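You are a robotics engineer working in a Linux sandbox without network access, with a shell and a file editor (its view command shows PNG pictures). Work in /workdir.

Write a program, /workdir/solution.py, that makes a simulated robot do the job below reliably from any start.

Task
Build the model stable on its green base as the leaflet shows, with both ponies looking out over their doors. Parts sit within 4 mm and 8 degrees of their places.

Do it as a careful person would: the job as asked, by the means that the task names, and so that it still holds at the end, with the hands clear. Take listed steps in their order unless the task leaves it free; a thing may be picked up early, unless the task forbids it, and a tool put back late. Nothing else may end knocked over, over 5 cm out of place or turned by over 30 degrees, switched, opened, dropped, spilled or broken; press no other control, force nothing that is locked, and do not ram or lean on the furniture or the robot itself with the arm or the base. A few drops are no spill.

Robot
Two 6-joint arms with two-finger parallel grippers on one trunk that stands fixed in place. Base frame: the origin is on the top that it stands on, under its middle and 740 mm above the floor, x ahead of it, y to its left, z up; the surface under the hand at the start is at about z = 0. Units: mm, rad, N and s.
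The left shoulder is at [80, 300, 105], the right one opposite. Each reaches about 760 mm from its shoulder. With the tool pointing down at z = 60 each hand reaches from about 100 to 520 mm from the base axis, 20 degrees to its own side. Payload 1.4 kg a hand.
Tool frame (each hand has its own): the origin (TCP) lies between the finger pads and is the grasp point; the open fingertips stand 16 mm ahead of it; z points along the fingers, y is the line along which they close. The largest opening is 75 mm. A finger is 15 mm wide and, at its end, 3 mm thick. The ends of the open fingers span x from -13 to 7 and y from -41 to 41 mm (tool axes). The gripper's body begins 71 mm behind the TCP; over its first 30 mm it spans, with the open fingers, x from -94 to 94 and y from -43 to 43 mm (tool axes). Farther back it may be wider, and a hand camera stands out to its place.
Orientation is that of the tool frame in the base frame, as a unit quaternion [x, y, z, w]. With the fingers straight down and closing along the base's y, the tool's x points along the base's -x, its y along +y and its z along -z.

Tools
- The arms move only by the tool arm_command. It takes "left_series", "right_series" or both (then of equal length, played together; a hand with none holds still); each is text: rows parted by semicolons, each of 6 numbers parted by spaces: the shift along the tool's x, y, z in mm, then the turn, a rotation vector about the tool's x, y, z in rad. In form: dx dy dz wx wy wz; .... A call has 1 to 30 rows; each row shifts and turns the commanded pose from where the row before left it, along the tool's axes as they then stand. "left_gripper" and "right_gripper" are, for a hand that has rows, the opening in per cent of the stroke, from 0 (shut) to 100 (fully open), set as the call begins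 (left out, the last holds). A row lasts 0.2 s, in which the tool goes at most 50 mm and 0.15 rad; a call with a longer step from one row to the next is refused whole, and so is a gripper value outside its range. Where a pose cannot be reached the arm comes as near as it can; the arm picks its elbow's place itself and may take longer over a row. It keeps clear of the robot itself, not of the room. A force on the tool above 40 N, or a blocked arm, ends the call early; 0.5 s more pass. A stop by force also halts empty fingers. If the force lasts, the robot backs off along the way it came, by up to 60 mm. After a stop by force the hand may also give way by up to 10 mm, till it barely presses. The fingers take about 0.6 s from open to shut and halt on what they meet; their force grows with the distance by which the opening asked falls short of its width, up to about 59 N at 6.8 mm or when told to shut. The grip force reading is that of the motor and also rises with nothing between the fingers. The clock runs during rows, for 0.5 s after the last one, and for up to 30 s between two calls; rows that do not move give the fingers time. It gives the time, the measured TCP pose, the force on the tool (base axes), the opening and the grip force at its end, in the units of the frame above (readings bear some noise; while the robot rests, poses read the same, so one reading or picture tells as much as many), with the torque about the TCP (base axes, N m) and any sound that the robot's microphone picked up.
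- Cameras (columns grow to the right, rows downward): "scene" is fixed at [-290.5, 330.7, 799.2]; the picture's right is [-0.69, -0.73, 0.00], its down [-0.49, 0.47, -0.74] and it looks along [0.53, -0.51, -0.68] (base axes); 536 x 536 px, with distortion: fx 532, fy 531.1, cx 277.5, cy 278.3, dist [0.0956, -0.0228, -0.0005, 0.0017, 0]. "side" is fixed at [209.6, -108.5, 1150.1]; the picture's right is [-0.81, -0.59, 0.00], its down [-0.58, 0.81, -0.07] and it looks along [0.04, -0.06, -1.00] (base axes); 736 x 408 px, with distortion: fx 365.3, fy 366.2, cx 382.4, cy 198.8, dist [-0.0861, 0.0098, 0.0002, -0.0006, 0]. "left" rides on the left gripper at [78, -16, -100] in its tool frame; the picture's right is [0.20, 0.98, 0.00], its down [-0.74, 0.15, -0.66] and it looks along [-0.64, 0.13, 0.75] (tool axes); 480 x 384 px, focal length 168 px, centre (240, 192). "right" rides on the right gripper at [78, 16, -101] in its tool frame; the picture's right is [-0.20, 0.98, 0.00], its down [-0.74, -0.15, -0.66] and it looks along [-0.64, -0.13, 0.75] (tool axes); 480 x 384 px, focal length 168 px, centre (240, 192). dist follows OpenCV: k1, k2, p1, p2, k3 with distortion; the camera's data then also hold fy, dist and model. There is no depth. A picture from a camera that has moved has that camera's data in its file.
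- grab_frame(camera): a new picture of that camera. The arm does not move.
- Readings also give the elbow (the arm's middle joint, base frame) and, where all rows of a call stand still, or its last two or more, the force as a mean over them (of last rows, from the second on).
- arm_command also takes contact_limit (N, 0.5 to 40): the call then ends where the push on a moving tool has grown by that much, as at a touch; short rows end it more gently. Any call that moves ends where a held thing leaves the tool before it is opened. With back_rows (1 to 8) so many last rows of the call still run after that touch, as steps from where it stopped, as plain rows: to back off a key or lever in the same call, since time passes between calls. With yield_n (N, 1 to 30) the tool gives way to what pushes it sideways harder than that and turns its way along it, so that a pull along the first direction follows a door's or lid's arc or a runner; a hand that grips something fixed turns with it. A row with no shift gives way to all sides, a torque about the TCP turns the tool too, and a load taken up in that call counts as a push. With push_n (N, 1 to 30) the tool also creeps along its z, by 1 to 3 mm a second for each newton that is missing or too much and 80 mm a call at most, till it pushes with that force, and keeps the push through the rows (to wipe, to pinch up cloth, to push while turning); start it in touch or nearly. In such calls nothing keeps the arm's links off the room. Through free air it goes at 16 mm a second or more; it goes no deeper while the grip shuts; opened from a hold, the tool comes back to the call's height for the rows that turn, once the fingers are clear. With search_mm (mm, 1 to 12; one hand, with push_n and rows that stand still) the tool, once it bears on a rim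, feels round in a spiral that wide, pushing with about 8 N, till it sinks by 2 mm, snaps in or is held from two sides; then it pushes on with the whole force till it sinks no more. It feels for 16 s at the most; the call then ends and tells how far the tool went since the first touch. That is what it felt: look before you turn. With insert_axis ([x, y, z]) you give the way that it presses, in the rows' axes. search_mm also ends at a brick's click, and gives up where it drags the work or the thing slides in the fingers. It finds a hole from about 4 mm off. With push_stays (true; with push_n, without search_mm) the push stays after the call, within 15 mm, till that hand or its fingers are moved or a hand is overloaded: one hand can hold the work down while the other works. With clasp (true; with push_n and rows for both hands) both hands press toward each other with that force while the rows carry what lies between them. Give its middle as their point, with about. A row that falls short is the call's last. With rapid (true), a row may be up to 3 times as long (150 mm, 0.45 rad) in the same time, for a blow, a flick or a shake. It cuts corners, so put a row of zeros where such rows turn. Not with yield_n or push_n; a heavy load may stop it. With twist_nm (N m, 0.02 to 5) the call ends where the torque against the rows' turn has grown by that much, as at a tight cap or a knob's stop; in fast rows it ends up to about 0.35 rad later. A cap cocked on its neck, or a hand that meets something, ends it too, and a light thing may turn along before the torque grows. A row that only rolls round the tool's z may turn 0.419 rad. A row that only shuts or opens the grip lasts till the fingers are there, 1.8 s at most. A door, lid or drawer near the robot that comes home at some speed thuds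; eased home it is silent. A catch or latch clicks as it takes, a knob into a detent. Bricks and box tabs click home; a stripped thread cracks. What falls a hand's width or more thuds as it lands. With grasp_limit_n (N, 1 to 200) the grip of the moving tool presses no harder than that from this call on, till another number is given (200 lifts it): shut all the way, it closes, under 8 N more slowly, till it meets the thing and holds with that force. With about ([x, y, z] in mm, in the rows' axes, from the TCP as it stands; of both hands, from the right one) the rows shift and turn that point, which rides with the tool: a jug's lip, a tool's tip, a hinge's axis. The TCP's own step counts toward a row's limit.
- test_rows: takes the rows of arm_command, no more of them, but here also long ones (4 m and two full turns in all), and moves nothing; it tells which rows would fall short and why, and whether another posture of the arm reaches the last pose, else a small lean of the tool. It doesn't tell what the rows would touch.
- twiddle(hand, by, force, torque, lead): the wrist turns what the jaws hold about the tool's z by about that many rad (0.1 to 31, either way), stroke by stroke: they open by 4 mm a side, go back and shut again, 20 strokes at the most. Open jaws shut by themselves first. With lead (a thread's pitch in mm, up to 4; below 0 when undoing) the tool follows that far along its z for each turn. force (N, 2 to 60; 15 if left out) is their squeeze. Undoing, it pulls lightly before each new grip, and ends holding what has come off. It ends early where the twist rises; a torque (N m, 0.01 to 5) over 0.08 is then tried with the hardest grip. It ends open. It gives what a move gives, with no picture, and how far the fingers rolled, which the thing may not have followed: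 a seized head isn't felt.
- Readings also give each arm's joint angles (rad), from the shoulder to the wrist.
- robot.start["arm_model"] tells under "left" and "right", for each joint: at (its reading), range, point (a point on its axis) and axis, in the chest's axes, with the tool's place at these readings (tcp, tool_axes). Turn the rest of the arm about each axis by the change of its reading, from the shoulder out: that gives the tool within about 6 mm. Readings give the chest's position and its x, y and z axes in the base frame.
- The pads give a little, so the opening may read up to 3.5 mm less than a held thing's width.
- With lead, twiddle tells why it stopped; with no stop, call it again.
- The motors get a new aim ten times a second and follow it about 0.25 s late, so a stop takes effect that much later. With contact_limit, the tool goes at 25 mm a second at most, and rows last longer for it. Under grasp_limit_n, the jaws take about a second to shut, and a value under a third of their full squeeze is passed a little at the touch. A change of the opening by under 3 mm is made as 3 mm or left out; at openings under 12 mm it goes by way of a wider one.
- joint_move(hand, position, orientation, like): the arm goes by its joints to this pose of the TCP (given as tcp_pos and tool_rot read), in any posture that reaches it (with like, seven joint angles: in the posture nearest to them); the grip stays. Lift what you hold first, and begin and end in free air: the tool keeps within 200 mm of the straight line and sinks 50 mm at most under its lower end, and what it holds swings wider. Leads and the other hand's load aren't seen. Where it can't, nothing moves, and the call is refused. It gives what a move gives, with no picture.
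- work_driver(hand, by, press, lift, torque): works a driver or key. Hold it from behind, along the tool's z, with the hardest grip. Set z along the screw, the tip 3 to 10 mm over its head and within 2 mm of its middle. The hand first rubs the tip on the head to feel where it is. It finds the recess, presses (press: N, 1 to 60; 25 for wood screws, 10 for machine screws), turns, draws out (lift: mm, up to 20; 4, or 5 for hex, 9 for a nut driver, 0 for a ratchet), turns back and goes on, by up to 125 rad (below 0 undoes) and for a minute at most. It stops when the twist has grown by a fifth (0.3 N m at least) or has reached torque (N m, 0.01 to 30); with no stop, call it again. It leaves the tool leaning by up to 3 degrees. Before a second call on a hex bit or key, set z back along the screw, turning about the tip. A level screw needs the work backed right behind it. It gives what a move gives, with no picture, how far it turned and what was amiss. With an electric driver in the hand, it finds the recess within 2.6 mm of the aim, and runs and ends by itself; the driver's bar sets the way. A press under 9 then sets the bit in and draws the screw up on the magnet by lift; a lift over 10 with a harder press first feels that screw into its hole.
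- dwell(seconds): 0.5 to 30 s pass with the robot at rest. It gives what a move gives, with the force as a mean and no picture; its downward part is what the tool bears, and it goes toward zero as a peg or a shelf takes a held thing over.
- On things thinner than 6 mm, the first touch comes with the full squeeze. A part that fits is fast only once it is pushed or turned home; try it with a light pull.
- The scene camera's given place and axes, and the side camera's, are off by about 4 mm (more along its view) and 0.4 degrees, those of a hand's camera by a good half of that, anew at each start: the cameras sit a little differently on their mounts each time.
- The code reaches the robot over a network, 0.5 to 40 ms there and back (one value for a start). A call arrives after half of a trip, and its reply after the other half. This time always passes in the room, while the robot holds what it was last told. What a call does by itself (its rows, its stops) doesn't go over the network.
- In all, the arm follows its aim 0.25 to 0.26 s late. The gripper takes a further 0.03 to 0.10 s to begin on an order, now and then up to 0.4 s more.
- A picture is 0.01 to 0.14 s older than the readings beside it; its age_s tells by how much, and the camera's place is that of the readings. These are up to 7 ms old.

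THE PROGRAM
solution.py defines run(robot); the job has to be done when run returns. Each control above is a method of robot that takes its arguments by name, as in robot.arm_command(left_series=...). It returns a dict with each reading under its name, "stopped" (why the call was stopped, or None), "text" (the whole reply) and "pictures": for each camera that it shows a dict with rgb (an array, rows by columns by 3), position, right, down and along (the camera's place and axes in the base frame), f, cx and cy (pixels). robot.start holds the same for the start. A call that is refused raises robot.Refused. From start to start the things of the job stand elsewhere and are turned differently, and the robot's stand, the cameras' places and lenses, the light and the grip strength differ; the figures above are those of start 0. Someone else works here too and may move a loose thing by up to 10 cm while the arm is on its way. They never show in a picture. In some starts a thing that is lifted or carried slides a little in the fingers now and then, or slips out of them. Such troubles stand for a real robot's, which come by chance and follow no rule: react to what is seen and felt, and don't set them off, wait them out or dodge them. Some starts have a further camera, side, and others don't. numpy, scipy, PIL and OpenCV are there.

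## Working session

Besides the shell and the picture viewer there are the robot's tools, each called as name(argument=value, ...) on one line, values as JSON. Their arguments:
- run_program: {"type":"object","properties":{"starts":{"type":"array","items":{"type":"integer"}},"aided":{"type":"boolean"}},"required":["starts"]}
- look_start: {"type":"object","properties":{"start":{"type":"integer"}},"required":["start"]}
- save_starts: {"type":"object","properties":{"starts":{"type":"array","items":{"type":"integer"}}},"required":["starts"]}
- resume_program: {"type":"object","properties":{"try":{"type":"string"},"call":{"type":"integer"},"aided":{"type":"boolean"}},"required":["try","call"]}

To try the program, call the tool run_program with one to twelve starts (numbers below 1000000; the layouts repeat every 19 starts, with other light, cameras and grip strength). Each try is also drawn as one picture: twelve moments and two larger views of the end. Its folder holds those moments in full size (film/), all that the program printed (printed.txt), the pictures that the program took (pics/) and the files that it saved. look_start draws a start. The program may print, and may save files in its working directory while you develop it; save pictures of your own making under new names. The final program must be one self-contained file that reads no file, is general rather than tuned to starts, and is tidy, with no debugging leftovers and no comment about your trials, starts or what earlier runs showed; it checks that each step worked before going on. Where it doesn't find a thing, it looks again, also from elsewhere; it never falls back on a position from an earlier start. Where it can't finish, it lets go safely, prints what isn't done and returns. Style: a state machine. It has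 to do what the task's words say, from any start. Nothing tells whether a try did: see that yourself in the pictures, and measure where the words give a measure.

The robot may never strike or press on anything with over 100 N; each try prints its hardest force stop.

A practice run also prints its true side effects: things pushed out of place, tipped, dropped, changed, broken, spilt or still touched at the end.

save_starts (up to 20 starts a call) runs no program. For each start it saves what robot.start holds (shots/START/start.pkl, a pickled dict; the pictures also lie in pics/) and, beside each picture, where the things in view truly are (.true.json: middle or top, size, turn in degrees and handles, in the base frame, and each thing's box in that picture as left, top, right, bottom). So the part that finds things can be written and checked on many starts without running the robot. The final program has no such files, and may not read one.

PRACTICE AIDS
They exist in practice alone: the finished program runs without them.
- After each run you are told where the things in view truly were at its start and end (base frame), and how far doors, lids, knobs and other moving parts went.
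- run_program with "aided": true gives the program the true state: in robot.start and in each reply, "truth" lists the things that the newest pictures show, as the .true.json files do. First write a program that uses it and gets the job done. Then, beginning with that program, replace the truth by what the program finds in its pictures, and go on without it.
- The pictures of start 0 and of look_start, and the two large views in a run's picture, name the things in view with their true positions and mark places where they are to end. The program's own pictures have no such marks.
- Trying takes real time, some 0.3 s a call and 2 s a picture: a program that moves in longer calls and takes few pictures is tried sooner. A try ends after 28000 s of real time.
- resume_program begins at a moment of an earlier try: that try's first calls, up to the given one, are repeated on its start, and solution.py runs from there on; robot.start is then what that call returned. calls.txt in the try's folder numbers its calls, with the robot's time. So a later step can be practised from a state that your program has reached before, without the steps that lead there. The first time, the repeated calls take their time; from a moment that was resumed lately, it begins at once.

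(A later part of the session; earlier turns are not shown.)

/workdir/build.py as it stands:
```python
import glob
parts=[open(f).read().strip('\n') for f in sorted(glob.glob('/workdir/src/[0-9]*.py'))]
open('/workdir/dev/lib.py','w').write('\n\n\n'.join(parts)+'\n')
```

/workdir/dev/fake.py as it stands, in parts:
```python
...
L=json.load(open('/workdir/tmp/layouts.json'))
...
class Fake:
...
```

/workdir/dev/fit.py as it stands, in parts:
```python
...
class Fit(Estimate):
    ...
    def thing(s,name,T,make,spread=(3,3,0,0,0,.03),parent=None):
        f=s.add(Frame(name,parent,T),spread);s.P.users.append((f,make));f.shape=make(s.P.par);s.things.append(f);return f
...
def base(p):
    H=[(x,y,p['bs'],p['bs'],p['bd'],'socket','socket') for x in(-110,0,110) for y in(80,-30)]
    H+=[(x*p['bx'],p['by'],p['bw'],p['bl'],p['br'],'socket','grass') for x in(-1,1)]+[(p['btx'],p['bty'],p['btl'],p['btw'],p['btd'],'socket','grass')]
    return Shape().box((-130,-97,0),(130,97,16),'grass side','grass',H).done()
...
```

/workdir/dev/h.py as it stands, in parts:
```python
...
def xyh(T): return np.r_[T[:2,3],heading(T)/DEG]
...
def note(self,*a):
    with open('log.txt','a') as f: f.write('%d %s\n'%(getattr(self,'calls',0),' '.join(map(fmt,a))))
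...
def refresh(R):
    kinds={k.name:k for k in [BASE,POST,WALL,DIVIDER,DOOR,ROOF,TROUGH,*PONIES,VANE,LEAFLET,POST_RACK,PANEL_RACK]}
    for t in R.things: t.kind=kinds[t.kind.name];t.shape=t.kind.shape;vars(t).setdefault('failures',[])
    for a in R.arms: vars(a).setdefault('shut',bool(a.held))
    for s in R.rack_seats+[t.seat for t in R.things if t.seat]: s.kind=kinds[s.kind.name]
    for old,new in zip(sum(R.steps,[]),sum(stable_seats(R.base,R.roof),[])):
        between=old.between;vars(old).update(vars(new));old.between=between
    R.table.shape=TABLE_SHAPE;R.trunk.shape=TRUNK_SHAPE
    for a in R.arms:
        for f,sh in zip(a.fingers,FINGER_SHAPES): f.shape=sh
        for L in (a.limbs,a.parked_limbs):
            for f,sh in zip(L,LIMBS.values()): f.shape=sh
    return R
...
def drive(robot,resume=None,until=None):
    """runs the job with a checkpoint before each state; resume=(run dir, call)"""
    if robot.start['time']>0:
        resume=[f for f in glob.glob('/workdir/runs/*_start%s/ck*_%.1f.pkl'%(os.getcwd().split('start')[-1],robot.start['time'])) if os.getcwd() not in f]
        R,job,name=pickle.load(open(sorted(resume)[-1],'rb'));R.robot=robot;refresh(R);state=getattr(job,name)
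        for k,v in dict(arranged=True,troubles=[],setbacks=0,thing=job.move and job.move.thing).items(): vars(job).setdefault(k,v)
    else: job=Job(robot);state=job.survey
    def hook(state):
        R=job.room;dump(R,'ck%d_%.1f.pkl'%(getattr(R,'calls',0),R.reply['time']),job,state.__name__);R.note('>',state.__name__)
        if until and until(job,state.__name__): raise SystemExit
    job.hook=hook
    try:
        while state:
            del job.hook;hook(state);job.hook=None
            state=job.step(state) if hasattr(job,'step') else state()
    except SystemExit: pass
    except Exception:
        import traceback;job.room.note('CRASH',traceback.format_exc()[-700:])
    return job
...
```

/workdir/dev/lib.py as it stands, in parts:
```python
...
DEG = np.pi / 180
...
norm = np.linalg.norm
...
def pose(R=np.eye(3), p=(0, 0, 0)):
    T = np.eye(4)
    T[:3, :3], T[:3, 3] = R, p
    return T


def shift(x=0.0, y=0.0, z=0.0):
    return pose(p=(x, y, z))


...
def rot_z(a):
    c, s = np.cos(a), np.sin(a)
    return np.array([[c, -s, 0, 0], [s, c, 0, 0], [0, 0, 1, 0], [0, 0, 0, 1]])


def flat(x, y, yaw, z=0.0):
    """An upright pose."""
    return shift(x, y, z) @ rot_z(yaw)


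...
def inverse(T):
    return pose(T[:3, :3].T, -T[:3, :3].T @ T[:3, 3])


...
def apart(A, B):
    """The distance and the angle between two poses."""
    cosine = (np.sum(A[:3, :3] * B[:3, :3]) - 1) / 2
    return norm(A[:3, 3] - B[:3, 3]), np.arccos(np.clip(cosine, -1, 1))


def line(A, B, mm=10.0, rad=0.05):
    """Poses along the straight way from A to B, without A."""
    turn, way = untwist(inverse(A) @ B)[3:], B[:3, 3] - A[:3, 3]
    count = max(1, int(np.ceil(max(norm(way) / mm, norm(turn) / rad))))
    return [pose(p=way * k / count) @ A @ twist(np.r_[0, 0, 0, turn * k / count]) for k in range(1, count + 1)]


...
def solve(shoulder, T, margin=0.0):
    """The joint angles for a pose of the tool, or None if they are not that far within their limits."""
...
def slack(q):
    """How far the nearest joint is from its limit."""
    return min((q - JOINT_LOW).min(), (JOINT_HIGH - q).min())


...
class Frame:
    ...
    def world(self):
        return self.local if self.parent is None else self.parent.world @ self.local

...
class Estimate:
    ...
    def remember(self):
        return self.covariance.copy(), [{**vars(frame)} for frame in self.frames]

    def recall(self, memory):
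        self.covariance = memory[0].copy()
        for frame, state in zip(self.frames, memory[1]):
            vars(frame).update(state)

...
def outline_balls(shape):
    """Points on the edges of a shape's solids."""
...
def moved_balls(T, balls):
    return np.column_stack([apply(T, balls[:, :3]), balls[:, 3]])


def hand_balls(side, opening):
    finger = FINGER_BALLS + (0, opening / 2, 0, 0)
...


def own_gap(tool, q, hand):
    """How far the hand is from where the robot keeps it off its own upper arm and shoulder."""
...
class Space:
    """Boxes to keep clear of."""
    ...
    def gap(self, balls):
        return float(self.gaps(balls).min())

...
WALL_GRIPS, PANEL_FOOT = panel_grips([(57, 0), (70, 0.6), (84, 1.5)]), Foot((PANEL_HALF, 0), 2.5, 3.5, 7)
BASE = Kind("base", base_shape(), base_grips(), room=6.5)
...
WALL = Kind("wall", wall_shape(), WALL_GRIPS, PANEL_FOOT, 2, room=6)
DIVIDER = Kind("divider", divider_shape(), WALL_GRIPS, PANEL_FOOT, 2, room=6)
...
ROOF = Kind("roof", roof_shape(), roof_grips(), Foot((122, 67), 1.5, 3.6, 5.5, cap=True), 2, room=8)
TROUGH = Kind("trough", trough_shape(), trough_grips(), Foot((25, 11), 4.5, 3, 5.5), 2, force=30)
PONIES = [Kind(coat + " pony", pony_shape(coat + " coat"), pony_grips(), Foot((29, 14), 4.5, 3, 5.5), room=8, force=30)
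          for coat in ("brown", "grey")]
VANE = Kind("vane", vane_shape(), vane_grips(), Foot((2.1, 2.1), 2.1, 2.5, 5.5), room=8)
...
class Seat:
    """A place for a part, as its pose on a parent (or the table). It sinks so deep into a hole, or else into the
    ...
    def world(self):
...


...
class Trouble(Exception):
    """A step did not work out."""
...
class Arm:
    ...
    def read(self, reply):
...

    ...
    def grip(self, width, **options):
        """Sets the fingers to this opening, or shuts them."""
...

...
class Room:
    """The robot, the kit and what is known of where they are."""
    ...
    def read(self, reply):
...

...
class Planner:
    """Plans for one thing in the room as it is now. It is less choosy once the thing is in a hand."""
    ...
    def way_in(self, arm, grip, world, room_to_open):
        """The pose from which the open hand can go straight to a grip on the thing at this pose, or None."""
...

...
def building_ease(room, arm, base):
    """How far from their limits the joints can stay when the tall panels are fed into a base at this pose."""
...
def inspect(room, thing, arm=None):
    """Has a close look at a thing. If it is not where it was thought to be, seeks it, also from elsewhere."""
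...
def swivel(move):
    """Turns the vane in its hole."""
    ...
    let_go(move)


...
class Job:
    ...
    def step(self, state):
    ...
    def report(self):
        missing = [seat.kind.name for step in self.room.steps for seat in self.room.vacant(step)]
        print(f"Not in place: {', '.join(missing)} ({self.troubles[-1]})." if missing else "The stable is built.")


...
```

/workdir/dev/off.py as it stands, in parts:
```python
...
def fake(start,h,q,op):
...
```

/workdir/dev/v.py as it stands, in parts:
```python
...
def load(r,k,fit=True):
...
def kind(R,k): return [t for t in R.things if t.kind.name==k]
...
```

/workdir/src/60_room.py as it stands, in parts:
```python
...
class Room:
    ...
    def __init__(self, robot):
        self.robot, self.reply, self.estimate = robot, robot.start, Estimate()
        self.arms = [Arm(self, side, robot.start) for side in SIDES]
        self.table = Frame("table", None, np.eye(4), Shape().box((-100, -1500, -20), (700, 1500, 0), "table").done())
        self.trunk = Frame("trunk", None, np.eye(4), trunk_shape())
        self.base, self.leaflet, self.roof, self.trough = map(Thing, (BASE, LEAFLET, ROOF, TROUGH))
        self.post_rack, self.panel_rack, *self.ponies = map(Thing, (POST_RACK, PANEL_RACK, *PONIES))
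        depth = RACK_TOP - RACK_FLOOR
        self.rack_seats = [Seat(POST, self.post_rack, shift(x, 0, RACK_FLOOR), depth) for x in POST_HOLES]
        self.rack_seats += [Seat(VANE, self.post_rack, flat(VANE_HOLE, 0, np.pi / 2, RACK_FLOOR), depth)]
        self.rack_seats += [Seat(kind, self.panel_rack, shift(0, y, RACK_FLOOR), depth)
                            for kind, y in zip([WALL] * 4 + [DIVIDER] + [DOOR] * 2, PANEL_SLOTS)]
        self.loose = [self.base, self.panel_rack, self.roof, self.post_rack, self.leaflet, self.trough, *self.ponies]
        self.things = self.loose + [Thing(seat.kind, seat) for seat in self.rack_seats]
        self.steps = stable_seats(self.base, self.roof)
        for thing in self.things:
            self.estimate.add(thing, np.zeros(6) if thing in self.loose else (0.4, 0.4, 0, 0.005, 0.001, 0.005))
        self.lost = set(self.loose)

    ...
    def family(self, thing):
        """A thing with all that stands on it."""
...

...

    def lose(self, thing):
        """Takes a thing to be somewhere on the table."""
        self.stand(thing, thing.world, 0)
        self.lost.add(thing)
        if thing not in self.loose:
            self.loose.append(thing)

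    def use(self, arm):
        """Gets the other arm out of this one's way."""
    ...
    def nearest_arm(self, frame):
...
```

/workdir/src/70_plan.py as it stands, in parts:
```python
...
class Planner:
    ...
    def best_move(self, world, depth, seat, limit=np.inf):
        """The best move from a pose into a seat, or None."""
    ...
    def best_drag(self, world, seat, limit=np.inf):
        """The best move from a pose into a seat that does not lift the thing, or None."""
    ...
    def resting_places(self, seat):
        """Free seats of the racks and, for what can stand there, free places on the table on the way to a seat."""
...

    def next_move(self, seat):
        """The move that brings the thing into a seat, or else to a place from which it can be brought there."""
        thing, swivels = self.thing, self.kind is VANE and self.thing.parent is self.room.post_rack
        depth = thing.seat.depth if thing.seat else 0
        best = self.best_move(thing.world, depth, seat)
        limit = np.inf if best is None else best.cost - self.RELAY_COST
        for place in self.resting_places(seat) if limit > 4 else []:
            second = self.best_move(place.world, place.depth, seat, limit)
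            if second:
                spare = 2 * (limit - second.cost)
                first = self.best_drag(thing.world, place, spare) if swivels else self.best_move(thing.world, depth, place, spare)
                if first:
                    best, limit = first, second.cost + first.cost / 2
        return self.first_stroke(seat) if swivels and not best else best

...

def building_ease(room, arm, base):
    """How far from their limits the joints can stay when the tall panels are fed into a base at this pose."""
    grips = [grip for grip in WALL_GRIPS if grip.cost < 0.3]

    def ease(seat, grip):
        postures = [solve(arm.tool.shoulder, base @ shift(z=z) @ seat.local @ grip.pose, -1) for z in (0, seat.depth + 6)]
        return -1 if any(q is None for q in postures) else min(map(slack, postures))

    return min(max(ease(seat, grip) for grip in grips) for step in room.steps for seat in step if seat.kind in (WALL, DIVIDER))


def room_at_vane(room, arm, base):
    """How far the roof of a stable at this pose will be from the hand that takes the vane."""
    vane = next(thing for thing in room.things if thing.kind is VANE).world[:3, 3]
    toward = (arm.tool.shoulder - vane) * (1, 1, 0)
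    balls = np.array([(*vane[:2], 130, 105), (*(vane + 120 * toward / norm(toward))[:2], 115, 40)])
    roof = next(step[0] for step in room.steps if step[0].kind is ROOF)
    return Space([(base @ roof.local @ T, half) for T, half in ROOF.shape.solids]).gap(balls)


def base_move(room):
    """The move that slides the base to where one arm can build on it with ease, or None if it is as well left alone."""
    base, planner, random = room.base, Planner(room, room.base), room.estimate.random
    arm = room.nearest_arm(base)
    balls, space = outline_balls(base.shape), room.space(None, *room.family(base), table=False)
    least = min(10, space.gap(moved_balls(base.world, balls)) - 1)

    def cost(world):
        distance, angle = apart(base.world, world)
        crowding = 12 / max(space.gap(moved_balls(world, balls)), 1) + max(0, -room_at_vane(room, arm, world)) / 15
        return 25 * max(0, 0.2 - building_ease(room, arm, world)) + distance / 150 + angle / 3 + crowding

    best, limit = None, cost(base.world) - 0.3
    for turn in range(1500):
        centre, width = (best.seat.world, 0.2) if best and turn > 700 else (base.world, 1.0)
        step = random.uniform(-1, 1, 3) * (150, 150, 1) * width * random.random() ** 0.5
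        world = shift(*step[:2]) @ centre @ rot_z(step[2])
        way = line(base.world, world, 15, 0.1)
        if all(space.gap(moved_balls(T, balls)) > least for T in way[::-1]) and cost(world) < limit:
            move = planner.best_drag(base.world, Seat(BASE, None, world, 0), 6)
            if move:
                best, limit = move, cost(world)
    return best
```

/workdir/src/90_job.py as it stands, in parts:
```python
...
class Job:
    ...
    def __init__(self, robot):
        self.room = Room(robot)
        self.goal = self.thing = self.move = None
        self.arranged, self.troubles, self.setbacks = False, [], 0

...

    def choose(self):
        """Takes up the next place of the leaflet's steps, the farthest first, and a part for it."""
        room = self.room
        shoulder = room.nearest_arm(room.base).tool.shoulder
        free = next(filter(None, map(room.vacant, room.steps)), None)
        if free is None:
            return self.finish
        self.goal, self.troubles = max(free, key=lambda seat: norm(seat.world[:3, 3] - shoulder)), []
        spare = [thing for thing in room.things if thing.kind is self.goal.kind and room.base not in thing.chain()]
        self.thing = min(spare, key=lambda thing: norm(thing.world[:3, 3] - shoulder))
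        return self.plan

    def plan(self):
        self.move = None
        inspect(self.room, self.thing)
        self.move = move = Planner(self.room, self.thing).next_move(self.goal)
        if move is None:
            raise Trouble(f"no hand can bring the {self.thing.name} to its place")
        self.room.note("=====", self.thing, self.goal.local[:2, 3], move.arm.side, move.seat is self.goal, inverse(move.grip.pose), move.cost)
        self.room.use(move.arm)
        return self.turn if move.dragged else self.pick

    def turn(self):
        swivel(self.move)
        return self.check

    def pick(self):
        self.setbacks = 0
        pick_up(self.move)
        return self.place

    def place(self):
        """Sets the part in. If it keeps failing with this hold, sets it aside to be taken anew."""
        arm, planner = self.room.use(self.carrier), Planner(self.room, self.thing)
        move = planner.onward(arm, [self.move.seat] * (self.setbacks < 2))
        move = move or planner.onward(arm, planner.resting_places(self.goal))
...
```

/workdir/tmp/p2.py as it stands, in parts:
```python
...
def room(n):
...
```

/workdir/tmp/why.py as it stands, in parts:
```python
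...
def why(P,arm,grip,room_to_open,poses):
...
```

```bash
cd /workdir && python - <<'E'
p='/workdir/src/70_plan.py';s=open(p).read()
a=s.index('def room_at_vane');b=s.index('def base_move')
s=s[:a]+'''def crowding_at_vane(room, arm, base):
    """How much the roof of a stable at this pose will be in the way of an upright hand at the vane, and of a tilted one."""
    vane = next(thing for thing in room.things if thing.kind is VANE).world[:3, 3]
    toward = (arm.tool.shoulder - vane) * (1, 1, 0)
    balls = np.array([(*vane[:2], 160, 112), (*(vane + 120 * toward / norm(toward))[:2], 115, 40)])
    roof = next(step[0] for step in room.steps if step[0].kind is ROOF)
    gaps = Space([(base @ roof.local @ T, half) for T, half in ROOF.shape.solids]).gaps(balls)
    return np.maximum(-gaps, 0) @ (0.15, 0.03)


'''+s[b:]
s=s.replace("+ max(0, -room_at_vane(room, arm, world)) / 15","+ crowding_at_vane(room, arm, world)")
open(p,'w').write(s)
E
python build.py; cat > tmp/allfake.sh <<'E'
cd /workdir
(./r dev/fake.py 0,2,18,1,3,4,5,6,7 > tmp/fa.txt & ./r dev/fake.py 9,11,8,10,12,13,14,16,17 > tmp/fb.txt; wait); cat tmp/fa.txt tmp/fb.txt | grep -v "is built" | grep -v " 0 \[\]" | cut -c1-200
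for n in 0 1 2 3 4 5 6 7 8 9 10 11 12 13 14 16 17 18; do echo $n $(grep "=====" tmp/fake$n.txt | awk '{if ($0~/False/ || $NF>5 || $3=="vane") printf "%s%s:%.0f ", substr($3,1,2), ($0~/False/?"*":""), $NF}'); done
E
bash tmp/allfake.sh
```

```text
0 placed 13 calls 348 pics 217 rows 3066 retries 0 18s 3 ['346 TROUBLE no hand can bring the wall to its place', '347 TROUBLE no hand can bring the wall to its place'] 348 TROUBLE no hand can bring th
4 placed 8 calls 197 pics 131 rows 1568 retries 0 9s 3 ['195 TROUBLE no hand can bring the post to its place', '196 TROUBLE no hand can bring the post to its place'] 197 TROUBLE no hand can bring the 
9 placed 18 calls 440 pics 281 rows 3589 retries 0 16s 6 ['366 TOUCH -0.55 18.98 (np.int64(23), 112)', '366 TOUCH -0.55 18.98 (np.int64(23), 112)'] 387 TOUCH -0.39 19.12 (np.int64(60), 112)
0 po*:3 wa:6
1 po*:2 wa*:2 wa*:2 va*:1 va:3
2 tr*:3 br*:1 va*:1 va:3
3 po*:4 wa*:2 wa:6 wa*:2 wa:6 wa*:2 do:5 do:5 va*:1 va:3
4
5 va:3
6 po*:3 wa:5 wa*:2 va*:1 va:3
7 wa:5 wa:7 wa:7 va:3
8 do*:2 va:3
9 wa:7 wa:5 do:5 do:5 va*:2 va:3
10 wa*:2 va*:1 va:3
11 po*:3 wa*:2 wa*:2 va*:1 va:3
12 br*:1 po*:3 va:3
13 gr*:2 po*:3 wa*:2 va*:2 va:3
14 ro*:2 va*:1 va:3
16 gr:5 wa*:2 va*:1 va:3
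17 gr*:1 do*:2 va*:1 va:3
18 gr*:4 do*:3 va*:1 va:3
```

```bash
cd /workdir && cat > tmp/t.py <<'E'
from why import *
import collections
for n in (0,4):
    job=pickle.load(open('/workdir/tmp/fakejob%d.pkl'%n,'rb'));R=refresh(job.room);t=job.thing;P=Planner(R,t);g=job.goal
    print(n,t.name,xyh(t.world),'goal',xyh(g.world),'base',xyh(R.base.world),'ease',building_ease(R,R.arms[1],R.base.world))
    for arm in R.arms[1:]:
        d=t.seat.depth
        print('take',collections.Counter(why(P,arm,gr,t.kind.room,[t.world,shift(z=d+8)@t.world]).split()[0] for gr in t.kind.grips))
        print('set',collections.Counter(why(P,arm,gr,RELEASE,[shift(z=z)@g.world for z in (g.depth+6,g.depth/2,0)]).split()[0] for gr in t.kind.grips))
        print([ (gr.pose[:3,3].round().tolist(), P.way_in(arm,gr,g.world,4) is not None) for gr in t.kind.grips if why(P,arm,gr,RELEASE,[shift(z=z)@g.world for z in (g.depth+6,g.depth/2,0)])=='OK'][:8])
E
./r tmp/t.py; grep "=====" tmp/fake0.txt | tail -4
```

```text
0 wall [265.5 180.6  -9.5] goal [ 126.9 -166.7   91.7] base [ 237.6 -188.4    1.7] ease 0.13579289820889406
take Counter({'far': 252})
set Counter({'j6': 122, 'j4': 75, 'own': 36, 'fing': 19})
[]
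4 post [378.4 128.6 -91. ] goal [ 138.2 -339.9   15.5] base [ 265.5 -387.6   15.5] ease 0.10002219897831321
take Counter({'far': 62, 'OK': 19, 'j3': 3})
set Counter({'j6': 39, 'j4': 24, 'own': 20, 'OK': 1})
[([0.0, 0.0, 100.0], True)]
244 ===== divider [0.0 25.0] right True [19.5 0.0 53.7 -0.0 -156.0 -0.0] 3.30
270 ===== wall [110.0 25.0] right True [19.5 0.0 53.7 -0.0 -156.0 -0.0] 4.19
295 ===== wall [55.0 80.0] right True [12.8 0.0 55.7 -0.0 -163.0 -0.0] 3.49
320 ===== wall [-55.0 80.0] right True [49.7 0.0 34.4 -0.0 -144.0 -0.0] 5.67
```

```bash
cd /workdir && python - <<'E'
p='/workdir/src/70_plan.py';s=open(p).read()
s=s[:s.index('def building_ease')]+'''def next_goal(room):
    """The next place of the leaflet's steps, the farthest first, and the nearest part for it; None when all are filled."""
    def distance(frame):
        return norm(frame.world[:3, 3] - room.nearest_arm(room.base).tool.shoulder)

    for free in filter(None, map(room.vacant, room.steps)):
        seat = max(free, key=distance)
        spare = [thing for thing in room.things if thing.kind is seat.kind and not room.in_place(thing)]
        return seat, min(spare, key=distance)
    return None


def rehearse(room, base, limit=np.inf):
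    """How hard it would be to build the stable on a base at this pose, or anything over the limit."""
    memory, total = room.estimate.remember(), 0.0
    room.base.local = base
    while total < limit and (goal := next_goal(room)):
        seat, thing = goal
        move = Planner(room, thing).next_move(seat)
        total += move.cost + 0.5 * max(move.cost - 4, 0) ** 2 + 2 * (move.seat is not seat) if move else 100
        thing.seat = move.seat if move else seat
        thing.parent, thing.local = thing.seat.parent, thing.seat.local
    room.estimate.recall(memory)
    return total


def building_ease(room, arm, base):
    """How far from their limits the joints can stay when the tall panels are fed into a base at this pose."""
    grips, hand = [grip for grip in WALL_GRIPS if grip.cost < 0.3], hand_balls(arm.side, 14)

    def ease(seat, grip):
        postures = [solve(arm.tool.shoulder, base @ shift(z=z) @ seat.local @ grip.pose, 0) for z in (seat.depth + 6, 0)]
        if any(q is None for q in postures):
            return 0
        return min(min(slack(q), own_gap(arm.tool, q, hand) / 60) for q in postures)

    return min(max(ease(seat, grip) for grip in grips) for step in room.steps for seat in step if seat.kind in (WALL, DIVIDER))


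def crowding_at_vane(room, arm, base):
    """How much the roof of a stable at this pose will be in the way of an upright hand at the vane, and of a tilted one."""
    vane = next(thing for thing in room.things if thing.kind is VANE).world[:3, 3]
    toward = (arm.tool.shoulder - vane) * (1, 1, 0)
    balls = np.array([(*vane[:2], 160, 112), (*(vane + 120 * toward / norm(toward))[:2], 115, 40)])
    roof = next(step[0] for step in room.steps if step[0].kind is ROOF)
    gaps = Space([(base @ roof.local @ T, half) for T, half in ROOF.shape.solids]).gaps(balls)
    return np.maximum(-gaps, 0) @ (0.1, 0.02)


def base_moves(room):
    """Moves that slide the base to different places, the most promising first."""
    base, planner, random = room.base, Planner(room, room.base), room.estimate.random
    arm = room.nearest_arm(base)
    balls, space = outline_balls(base.shape), room.space(None, *room.family(base), table=False)
    least, found, given = min(10, space.gap(moved_balls(base.world, balls)) - 1), [], []

    def cost(world):
        distance, angle = apart(base.world, world)
        crowding = 12 / max(space.gap(moved_balls(world, balls)), 1) + crowding_at_vane(room, arm, world)
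        return 25 * max(0, 0.2 - building_ease(room, arm, world)) + distance / 150 + angle / 3 + crowding

    for turn in range(1500):
        centre, width = (random.choice([T for _, T in found[:8]]), 0.2) if found and turn > 900 else (base.world, 1.0)
        step = random.uniform(-1, 1, 3) * (150, 150, 1) * width * random.random() ** 0.5
        world = shift(*step[:2]) @ centre @ rot_z(step[2])
        if all(space.gap(moved_balls(T, balls)) > least for T in line(base.world, world, 15, 0.1)[::-1]):
            found = sorted(found + [(cost(world), world)], key=lambda entry: entry[0])
    for _, world in found:
        if all(np.dot(apart(world, other), (1, 130)) > 35 for other in given):
            move = planner.best_drag(base.world, Seat(BASE, None, world, 0), 6)
            if move:
                given.append(world)
                yield move


def base_move(room):
    """The move that slides the base to where it is easiest to build on it, or None if it is as well left alone."""
    best, limit = None, np.inf
    for count, move in enumerate(itertools.islice(base_moves(room), 8)):
        if count >= 3 and limit < 100:
            break
        total = rehearse(room, move.seat.world, limit)
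        room.note("rehearse", move.seat.world, float(total))
        if total < limit:
            best, limit = move, total
    return best if rehearse(room, room.base.world, limit + 2) >= limit + 2 else None
'''
open(p,'w').write(s)
p='/workdir/src/60_room.py';s=open(p).read()
s=s.replace('''    def lose(self, thing):''','''    def in_place(self, thing):
        return any(thing.seat in step for step in self.steps)

    def lose(self, thing):''');open(p,'w').write(s)
p='/workdir/src/90_job.py';s=open(p).read()
a=s.index('        """Takes up the next place');b=s.index('    def plan(self)')
s=s[:a]+'''        goal = next_goal(self.room)
        if goal is None:
            return self.finish
        (self.goal, self.thing), self.troubles = goal, []
        return self.plan

'''+s[b:]
open(p,'w').write(s)
E
python build.py; time bash tmp/allfake.sh; for n in 0 1 3 4 7 9; do grep rehearse tmp/fake$n.txt | awk '{printf "(%s %s %s) %s ", $3,$4,$8,$9} END {print ""}'; done; grep -o "[0-9]*s " tmp/fa.txt | tr '\n' ' '
```

```text
0 placed 17 calls 416 pics 265 rows 3465 retries 0 55s 3 ['414 TROUBLE no hand can bring the vane to its place', '415 TROUBLE no hand can bring the vane to its place'] 416 TROUBLE no hand can bring th
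18 placed 18 calls 476 pics 304 rows 3672 retries 0 64s 1 ['73 TOUCH -0.66 63.98 (np.int64(35), 112)'] 
5 placed 18 calls 409 pics 274 rows 3092 retries 0 28s 1 ['72 TOUCH -0.01 46.82 (np.int64(34), 112)'] 
6 placed 18 calls 488 pics 307 rows 4065 retries 0 52s 1 ['292 TOUCH -0.28 50.78 (np.int64(34), 112)'] 
7 placed 12 calls 295 pics 191 rows 2414 retries 0 58s 3 ['293 TROUBLE no hand can bring the wall to its place', '294 TROUBLE no hand can bring the wall to its place'] 295 TROUBLE no hand can bring th
16 placed 18 calls 474 pics 299 rows 3829 retries 0 45s 1 ['452 TROUBLE the right hand finds no way'] 
0 wa:6
1 po*:2 wa*:2 wa*:2 va*:1 va:3
2 tr*:4 br*:1 va*:1 va:3
3 po*:4 wa*:2 wa:6 wa*:2 wa:5 wa*:2 do:5 va*:1 va:3
4 do:5 va:3
5 va:3
6 po*:3 wa:5 wa*:2 va*:1 va:3
7 wa:6
8 do*:2 va:3
9 gr*:1 wa:7 wa:5 va*:2 va:3
10 wa*:2 va*:1 va:3
11 po*:3 wa*:2 wa*:2 va*:1 va:3
12 po*:3 wa:5 va:3
13 gr:5 po*:3 wa*:2 va*:1 va:3
14 va*:1 va:3
16 gr:5 wa*:2 do:5 va*:1 va:3
17 gr*:2 do*:2 va*:1 va:3
18 gr*:5 do*:3 va*:1 va:3
([244.7 -194.4 8.2]) 265.39 ([260.4 -208.8 1.3]) 166.02 ([245.0 -256.8 4.5]) 221.28 ([253.3 -231.4 12.6]) 231.38 ([295.9 -238.2 -19.3]) 157.61 ([268.3 -272.8 15.6]) 232.25 ([255.5 -190.9 -7.5]) 160.38 ([277.8 -250.4 23.5]) 228.90 
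([321.3 -274.6 -134.8]) 68.36 ([337.1 -302.0 -140.0]) 69.11 ([291.5 -258.4 -129.8]) 68.39 
([345.4 -167.1 156.2]) 91.78 ([314.2 -150.1 162.8]) 88.17 ([337.5 -197.0 152.9]) 90.07 
([405.8 -381.6 37.2]) 58.21 ([388.9 -370.5 29.8]) 56.65 ([389.0 -358.0 40.2]) 55.84 
([419.6 -308.5 -91.1]) 555.03 ([402.2 -311.6 -82.6]) 459.35 ([416.4 -329.1 -97.9]) 462.58 ([433.0 -316.0 -80.5]) 464.07 ([407.1 -336.0 -69.9]) 267.03 ([448.5 -332.7 -88.6]) 366.90 ([429.3 -357.5 -78.2]) 365.73 ([449.2 -370.7 -86.2]) 363.33 
([297.9 -264.9 -134.5]) 164.41 ([291.7 -297.4 -143.8]) 70.71 ([283.4 -317.2 -150.1]) 71.99 
s  s  s  s  55s  s  s  s  s  s  s  s  s  56s  s  s  s  s  s  64s  s  s  s  s  s  56s  s  s  s  s  s  49s  s  s  s  s  s  28s  s  s  s  s  s  28s  s  s  s  s  s  52s  s  s  s  s  58s  s  s  s  
real	7m26.719s
user	13m48.819s
sys	0m0.318s
```

```bash
cd /workdir && python - <<'E'
p='/workdir/src/70_plan.py';s=open(p).read()
s=s.replace("@ grip.pose, 0) for z in (seat.depth + 6, 0)]","@ grip.pose, -1) for z in (seat.depth + 6, 0)]").replace("            return 0\n        return min(min(slack","            return -1\n        return min(min(slack")
open(p,'w').write(s)
E
python build.py; cat > tmp/land.py <<'E'
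from why import *
def room_of(n):
    rb=Fake(n);R=Room(rb);Room.note=lambda s,*a:None
    for t in R.loose: t.local=flat(*np.array(L[str(n)][t.name])*[1,1,DEG])
    R.lost=set();return R
def reh(room,base,skip=()):
    memory,out=room.estimate.remember(),[];room.base.local=base
    while (goal:=next_goal(room)):
        seat,thing=goal
        move=None if thing.kind in skip else Planner(room,thing).next_move(seat)
        if thing.kind not in skip: out.append(thing.name[:2]+('!' if not move else ('*' if move.seat is not seat else '')+'%.0f'%move.cost))
        thing.seat=move.seat if move else seat;thing.parent,thing.local=thing.seat.parent,thing.seat.local
    room.estimate.recall(memory);return ' '.join(out)
if __name__=='__main__':
  n=int(sys.argv[1]);R=room_of(n);arm=R.nearest_arm(R.base)
  for m in itertools.islice(base_moves(R),8):
    w=m.seat.world;print(xyh(w),'%.2f %.1f'%(building_ease(R,arm,w),crowding_at_vane(R,arm,w)),reh(R,w,[TROUGH,*PONIES]),flush=True)
E
(./r tmp/land.py 0 > tmp/fa.txt & ./r tmp/land.py 7 > tmp/fb.txt; wait); cat tmp/fa.txt tmp/fb.txt
```

```text
[ 242.2 -195.2    8.4] 0.04 2.8 po2 po2 po2 po3 po3 po*3 po3 di4 wa5 wa3 wa6 wa! do4 do! ro2 va!
[ 261.7 -203.9    1.9] 0.08 5.1 po2 po2 po2 po2 po3 po*3 po2 di4 wa5 wa3 wa6 wa5 do4 do5 ro2 va!
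[ 301.7 -242.1  -20.5] 0.15 6.0 po2 po2 po2 po2 po3 po4 di3 wa4 wa4 wa6 wa5 do4 do4 ro2 va!
[ 254.8 -187.7   -7. ] 0.06 5.2 po2 po2 po2 po3 po3 po*3 po2 di3 wa4 wa4 wa6 wa4 do5 do5 ro2 va!
[ 272.2 -225.9   -3. ] 0.07 6.2 po2 po2 po2 po2 po3 po*3 po2 di4 wa5 wa3 wa6 wa5 do4 do5 ro2 va!
[ 259.5 -254.1   -6.6] 0.00 4.8 po2 po2 po2 po3 po3 po*3 po3 di5 wa6 wa3 wa6 wa! do4 do! ro2 va4
[ 287.3 -243.3  -11.1] 0.09 7.0 po2 po3 po2 po2 po3 po*3 po2 di4 wa5 wa4 wa6 wa5 do4 do4 ro2 va!
[ 256.6 -229.     6.6] -0.06 3.8 po2 po2 po2 po3 po3 po! di6 wa! wa3 wa6 wa! do4 do! ro2 va!
[ 395.2 -354.5  -56. ] 0.15 0.0 po3 po2 po3 po2 po2 po3 di3 wa5 wa5 wa7 wa7 do5 do4 ro2 va3
[ 404.4 -379.5  -59.8] 0.12 0.0 po3 po3 po3 po2 po3 po3 di4 wa5 wa5 wa7 wa7 do5 do4 ro2 va3
[ 410.8 -360.7  -66.6] -0.00 0.0 po3 po3 po3 po2 po3 po3 di3 wa6 wa5 wa*3 wa6 wa7 do5 do5 ro3 va4
[ 399.2 -329.3  -64.9] -0.02 0.0 po3 po3 po2 po2 po2 po3 di3 wa6 wa5 wa! wa7 do5 do5 ro3 va!
[ 382.6 -300.7  -68.2] -0.11 1.7 po3 po3 po2 po2 po2 po3 di3 wa6 wa4 wa! wa7 do5 do5 ro4 va!
[ 381.1 -315.9  -79.7] -0.19 0.0 po3 po2 po2 po2 po2 po3 di3 wa! wa! wa6 wa7 do5 do! ro4 va!
[ 403.6 -268.   -56.9] -0.07 4.7 po3 po3 po2 po3 po2 po3 di3 wa6 wa5 wa! wa7 do5 do5 ro3 va!
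[ 371.2 -281.2  -75. ] -0.17 3.4 po3 po3 po2 po2 po2 po3 di3 wa! wa! wa5 wa7 do5 do! ro4 va!
```

```bash
cd /workdir && python - <<'E'
p='/workdir/src/70_plan.py';s=open(p).read()
a=s.index('    def next_move');b=s.index('def next_goal')
s=s[:a]+'''    def next_move(self, seat, sooner=None):
        """The move that brings the thing into a seat, or else to a place from which it can be brought there.
        Such a first move may be planned for the room as it is sooner."""
        thing, swivels = self.thing, self.kind is VANE and self.thing.parent is self.room.post_rack
        depth, sooner = thing.seat.depth if thing.seat else 0, sooner or self
        best, ends = self.best_move(thing.world, depth, seat), []
        limit = np.inf if best is None else best.cost - self.RELAY_COST
        for place in self.resting_places(seat) if limit > 4 else []:
            second = self.best_move(place.world, place.depth, seat, limit)
            if second:
                ends.append(place)
                spare = 2 * (limit - second.cost)
                first = sooner.best_drag(thing.world, place, spare) if swivels else sooner.best_move(thing.world, depth, place, spare)
                if first:
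                    best, limit = first, second.cost + first.cost / 2
        return sooner.first_stroke(seat, ends) if swivels and not best else best

    def first_stroke(self, seat, ends):
        """The first of two strokes that turn the vane in its hole to one of these places, or None."""
        strokes = [self.best_drag(self.thing.world, place) for place in self.resting_places(seat)
                   if any(self.best_drag(place.world, end) for end in ends)]
        return min(filter(None, strokes), key=lambda move: move.cost, default=None)


def early_swivel(room):
    """The stroke that the vane needs before it can be taken, to be made while the roof is not yet in the way; or None."""
    (roof_seat,), (vane_seat,) = room.steps[-2:]
    sooner, memory = Planner(room, room.vane), room.estimate.remember()
    room.roof.parent, room.roof.local = roof_seat.parent, roof_seat.local
    move = Planner(room, room.vane).next_move(vane_seat, sooner)
    room.estimate.recall(memory)
    return move if move and move.dragged else None


'''+s[b:]
s=s.replace('''        move = Planner(room, thing).next_move(seat)
        total += move.cost + 0.5 * max(move.cost - 4, 0) ** 2 + 2 * (move.seat is not seat) if move else 100
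        thing.seat = move.seat if move else seat
        thing.parent, thing.local = thing.seat.parent, thing.seat.local
''','''        move = thing is room.roof and early_swivel(room) or Planner(room, thing).next_move(seat)
        total += move.cost + 0.5 * max(move.cost - 4, 0) ** 2 + 2 * (move.seat is not seat) if move else 100
        thing, seat = (move.thing, move.seat) if move else (thing, seat)
        thing.seat, thing.parent, thing.local = seat, seat.parent, seat.local
''')
a=s.index('def crowding_at_vane');b=s.index('def base_moves')
s=s[:a]+s[b:]
s=s.replace(" + crowding_at_vane(room, arm, world)","")
open(p,'w').write(s)
p='/workdir/src/60_room.py';s=open(p).read()
s=s.replace("        self.steps = stable_seats","        self.vane = next(thing for thing in self.things if thing.kind is VANE)\n        self.steps = stable_seats");open(p,'w').write(s)
p='/workdir/src/90_job.py';s=open(p).read()
a=s.index('    def choose(self)');b=s.index('    def pick(self)')
s=s[:a]+'''    def choose(self):
        """Takes up the next place and its part."""
        seat, self.thing = next_goal(self.room) or (None, None)
        if seat is not self.goal:
            self.goal, self.troubles, self.moves = seat, [], 0
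        if seat is None:
            return self.finish
        self.moves += 1
        if self.moves > 2 * self.PATIENCE:
            raise Trouble(f"the {self.thing.name} gets no nearer to its place")
        return self.prepare if self.thing is self.room.roof and self.moves < 4 else self.plan

    def prepare(self):
        """Turns the vane, if need be, so that it can be taken once the roof is on."""
        self.move = None
        inspect(self.room, self.room.vane)
        self.move = early_swivel(self.room)
        return self.turn if self.move else self.plan

    def plan(self):
        self.move = None
        inspect(self.room, self.thing)
        self.move = move = Planner(self.room, self.thing).next_move(self.goal)
        if move is None:
            raise Trouble(f"no hand can bring the {self.thing.name} to its place")
        self.room.note("=====", self.thing, self.goal.local[:2, 3], move.arm.side, move.seat is self.goal, inverse(move.grip.pose), move.cost)
        return self.turn if move.dragged else self.pick

    def turn(self):
        self.room.note("===== swivel False", self.move.cost)
        self.room.use(self.move.arm)
        swivel(self.move)
        return self.check

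'''+s[b:]
s=s.replace('''    def pick(self):
''','''    def pick(self):
        self.room.use(self.move.arm)
''')
open(p,'w').write(s)
p='/workdir/dev/h.py';s=open(p).read()
s=s.replace("    R.table.shape=","    R.vane=next(t for t in R.things if t.kind is VANE)\n    R.table.shape=").replace("dict(arranged=True,","dict(arranged=True,moves=0,");open(p,'w').write(s)
E
sed -n 1,140p src/90_job.py | sed -n 30,135p
```

```text
    def survey(self):
        """Finds all that is lost."""
        room = self.room
        survey(room)
        needed = room.lost - {room.leaflet}
        if needed:
            raise Trouble("not found: " + ", ".join(sorted(thing.name for thing in needed)))
        return self.onward()

    def onward(self):
        if not self.arranged:
            return self.arrange
        return self.place if self.carrier else self.plan if self.goal else self.choose

    def arrange(self):
        """Slides the base to where there is room to build on it."""
        inspect(self.room, self.room.base)
        self.move = base_move(self.room) if len(self.troubles) < 4 else None
        if self.move:
            self.room.use(self.move.arm)
            slide_base(self.move)
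        self.arranged = True
        return self.choose

    def choose(self):
        """Takes up the next place and its part."""
        seat, self.thing = next_goal(self.room) or (None, None)
        if seat is not self.goal:
            self.goal, self.troubles, self.moves = seat, [], 0
        if seat is None:
            return self.finish
        self.moves += 1
        if self.moves > 2 * self.PATIENCE:
            raise Trouble(f"the {self.thing.name} gets no nearer to its place")
        return self.prepare if self.thing is self.room.roof and self.moves < 4 else self.plan

    def prepare(self):
        """Turns the vane, if need be, so that it can be taken once the roof is on."""
        self.move = None
        inspect(self.room, self.room.vane)
        self.move = early_swivel(self.room)
        return self.turn if self.move else self.plan

    def plan(self):
        self.move = None
        inspect(self.room, self.thing)
        self.move = move = Planner(self.room, self.thing).next_move(self.goal)
        if move is None:
            raise Trouble(f"no hand can bring the {self.thing.name} to its place")
        self.room.note("=====", self.thing, self.goal.local[:2, 3], move.arm.side, move.seat is self.goal, inverse(move.grip.pose), move.cost)
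        return self.turn if move.dragged else self.pick

    def turn(self):
        self.room.note("===== swivel False", self.move.cost)
        self.room.use(self.move.arm)
        swivel(self.move)
        return self.check

    def pick(self):
        self.room.use(self.move.arm)
        self.setbacks = 0
        pick_up(self.move)
        return self.place

    def place(self):
        """Sets the part in. If it keeps failing with this hold, sets it aside to be taken anew."""
        arm, planner = self.room.use(self.carrier), Planner(self.room, self.thing)
        move = planner.onward(arm, [self.move.seat] * (self.setbacks < 2))
        move = move or planner.onward(arm, planner.resting_places(self.goal))
        if move is None:
            raise Trouble(f"there is no place for the {self.thing.name}")
        if move.seat is not self.move.seat:
            self.room.note("ASIDE")
        self.move = move
        Insertion(move).run()
        let_go(move)
        return self.check

    def check(self):
        """Makes sure that the part sits in its seat, with a second look from elsewhere if it does not seem to."""
        arm, thing, seat = self.move.arm, self.thing, self.move.seat
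        if seat.parent is not None and not sits_well(arm, thing):
            for viewpoint in itertools.islice(arm.viewpoints(apply(seat.world, thing.shape.corners.mean(0))), 1):
                arm.travel(viewpoint)
            if not sits_well(arm, thing):
                thing.seat = Seat(thing.kind, seat.parent, thing.local, seat.depth, seat.between)
                raise Trouble(f"the {thing.name} does not sit well")
        return self.choose if seat is self.goal else self.plan

    def recover(self):
        """Frees the hands from whatever they touch and looks again."""
        room, move = self.room, self.move
        if move:
            move.thing.failures.append(move)
        self.setbacks += 1
        for arm in room.arms:
            if arm.held and arm.opening < EMPTY:
                room.lose(arm.held)
                arm.held = None
            if arm.shut and not arm.held:
                arm.release()
            arm.withdraw()
        if room.lost - {room.leaflet}:
            return self.survey
        if self.carrier and move.seat.parent:
```

```bash
cd /workdir && python - <<'E'
p='/workdir/src/90_job.py';s=open(p).read()
s=s.replace("        return self.choose if seat is self.goal else self.plan","        return self.choose").replace("self.place if self.carrier else self.plan if self.goal else self.choose","self.place if self.carrier else self.choose")
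s=s.replace("self.arranged, self.troubles, self.setbacks = False, [], 0","self.arranged, self.troubles, self.moves, self.setbacks = False, [], 0, 0")
open(p,'w').write(s)
p='/workdir/src/70_plan.py';s=open(p).read()
s=s.replace("        return seat, min(spare, key=distance)","        return seat, min(spare, key=lambda thing: (thing.seat in room.rack_seats, distance(thing)))")
s=s.replace('''"""The next place of the leaflet's steps, the farthest first, and the nearest part for it; None when all are filled."""''','''"""The next place of the leaflet's steps, the farthest first, and a part for it; None when all are filled."""''')
open(p,'w').write(s)
E
python build.py; time bash tmp/allfake.sh; for n in 0 3 7 9; do grep rehearse tmp/fake$n.txt | awk '{printf "(%s %s %s) %s ", $3,$4,$8,$9} END {print ""}'; done
```

```text
0 placed 16 calls 407 pics 255 rows 3337 retries 0 32s 1 ['CRASH and not sits_well(arm, thing): File "/workdir/dev/lib.py", line 2054, in sits_well room.estimate.put(thing, seat.parent, seat.local, (1
2 placed 16 calls 420 pics 273 rows 3128 retries 0 56s 1 ['CRASH and not sits_well(arm, thing): File "/workdir/dev/lib.py", line 2054, in sits_well room.estimate.put(thing, seat.parent, seat.local, (1
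18 placed 16 calls 432 pics 277 rows 3318 retries 0 63s 2 ['73 TOUCH -0.66 63.98 (np.int64(35), 112)', 'CRASH and not sits_well(arm, thing): File "/workdir/dev/lib.py", line 2054, in sits_well room.es
1 placed 16 calls 473 pics 298 rows 3864 retries 0 58s 1 ['CRASH and not sits_well(arm, thing): File "/workdir/dev/lib.py", line 2054, in sits_well room.estimate.put(thing, seat.parent, seat.local, (1
3 placed 16 calls 479 pics 307 rows 3741 retries 0 51s 2 ['110 TOUCH -0.07 35.72 (np.int64(34), 112)', 'CRASH and not sits_well(arm, thing): File "/workdir/dev/lib.py", line 2054, in sits_well room.es
6 placed 16 calls 445 pics 278 rows 3736 retries 0 53s 1 ['CRASH and not sits_well(arm, thing): File "/workdir/dev/lib.py", line 2054, in sits_well room.estimate.put(thing, seat.parent, seat.local, (1
9 placed 16 calls 420 pics 263 rows 3434 retries 0 50s 1 ['CRASH and not sits_well(arm, thing): File "/workdir/dev/lib.py", line 2054, in sits_well room.estimate.put(thing, seat.parent, seat.local, (1
11 placed 16 calls 469 pics 294 rows 3796 retries 0 51s 1 ['CRASH and not sits_well(arm, thing): File "/workdir/dev/lib.py", line 2054, in sits_well room.estimate.put(thing, seat.parent, seat.local, (
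10 placed 18 calls 457 pics 294 rows 3727 retries 0 48s 3 ['392 TOUCH -0.03 20.52 (np.int64(57), 112)', '392 TOUCH -0.03 20.52 (np.int64(57), 112)'] 392 TOUCH -0.03 20.52 (np.int64(57), 112)
13 placed 16 calls 450 pics 280 rows 3745 retries 0 54s 2 ['223 TOUCH -0.20 27.62 (np.int64(3), 112)', 'CRASH and not sits_well(arm, thing): File "/workdir/dev/lib.py", line 2054, in sits_well room.es
14 placed 16 calls 386 pics 254 rows 2925 retries 0 32s 1 ['CRASH and not sits_well(arm, thing): File "/workdir/dev/lib.py", line 2054, in sits_well room.estimate.put(thing, seat.parent, seat.local, (
16 placed 16 calls 424 pics 264 rows 3529 retries 0 40s 1 ['CRASH and not sits_well(arm, thing): File "/workdir/dev/lib.py", line 2054, in sits_well room.estimate.put(thing, seat.parent, seat.local, (
17 placed 16 calls 424 pics 271 rows 3244 retries 0 63s 1 ['CRASH and not sits_well(arm, thing): File "/workdir/dev/lib.py", line 2054, in sits_well room.estimate.put(thing, seat.parent, seat.local, (
0 sw*:2
1 po*:2 wa*:2 wa*:2 sw*:1
2 tr*:3 br*:1 sw*:1
3 po*:4 wa*:2 wa:6 wa*:2 wa:5 wa*:2 do:5 do:5 sw*:1
4 do:5 va:3
5 va:4
6 po*:3 wa:5 wa*:2 sw*:1
7 wa:5 wa:7 wa:7 va:3
8 do*:2 va:4
9 gr*:1 wa:7 wa:5 sw*:2
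10 wa*:2 do:5 va:3
11 po*:3 wa*:2 wa*:2 sw*:1
12 br*:2 po*:3 va:3
13 gr:5 po*:3 wa*:2 sw*:1
14 sw*:1
16 gr:6 wa*:2 do:5 sw*:1
17 gr*:2 do*:2 sw*:1
18 gr*:5 do*:3 sw*:1
([301.3 -227.7 -21.0]) 63.70 ([272.7 -186.3 -8.5]) 65.92 ([266.1 -207.0 0.1]) 64.70 
([349.2 -161.6 156.9]) 91.53 ([319.9 -153.0 161.0]) 88.03 ([352.2 -192.9 150.6]) 88.75 
([397.3 -354.6 -55.9]) 75.03 ([407.4 -377.6 -61.6]) 77.05 ([397.5 -305.8 -60.6]) 138.46 
([323.6 -224.9 -123.1]) 76.35 ([309.0 -247.8 -129.4]) 76.06 ([391.0 -221.2 139.3]) 170.03 
real	7m2.469s
user	13m26.456s
sys	0m0.329s
```

```bash
cd /workdir && sed -i 's/arm, thing, seat = self.move.arm, self.thing, self.move.seat/arm, thing, seat = self.move.arm, self.move.thing, self.move.seat/' src/90_job.py && python build.py && (./r dev/fake.py 0,11 & ./r dev/fake.py 9,14; wait) | cut -c1-200; cat solution.py
```

```text
The stable is built.
0 placed 18 calls 449 pics 283 rows 3632 retries 0 34s 0 [] 
The stable is built.
9 placed 18 calls 473 pics 298 rows 3816 retries 0 55s 0 [] 
The stable is built.
11 placed 18 calls 510 pics 322 rows 4133 retries 0 55s 0 [] 
The stable is built.
14 placed 18 calls 449 pics 292 rows 3438 retries 0 39s 0 [] 
import sys; sys.path.insert(0,'/workdir/dev')
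from h import *
def run(robot):
    drive(robot)
```

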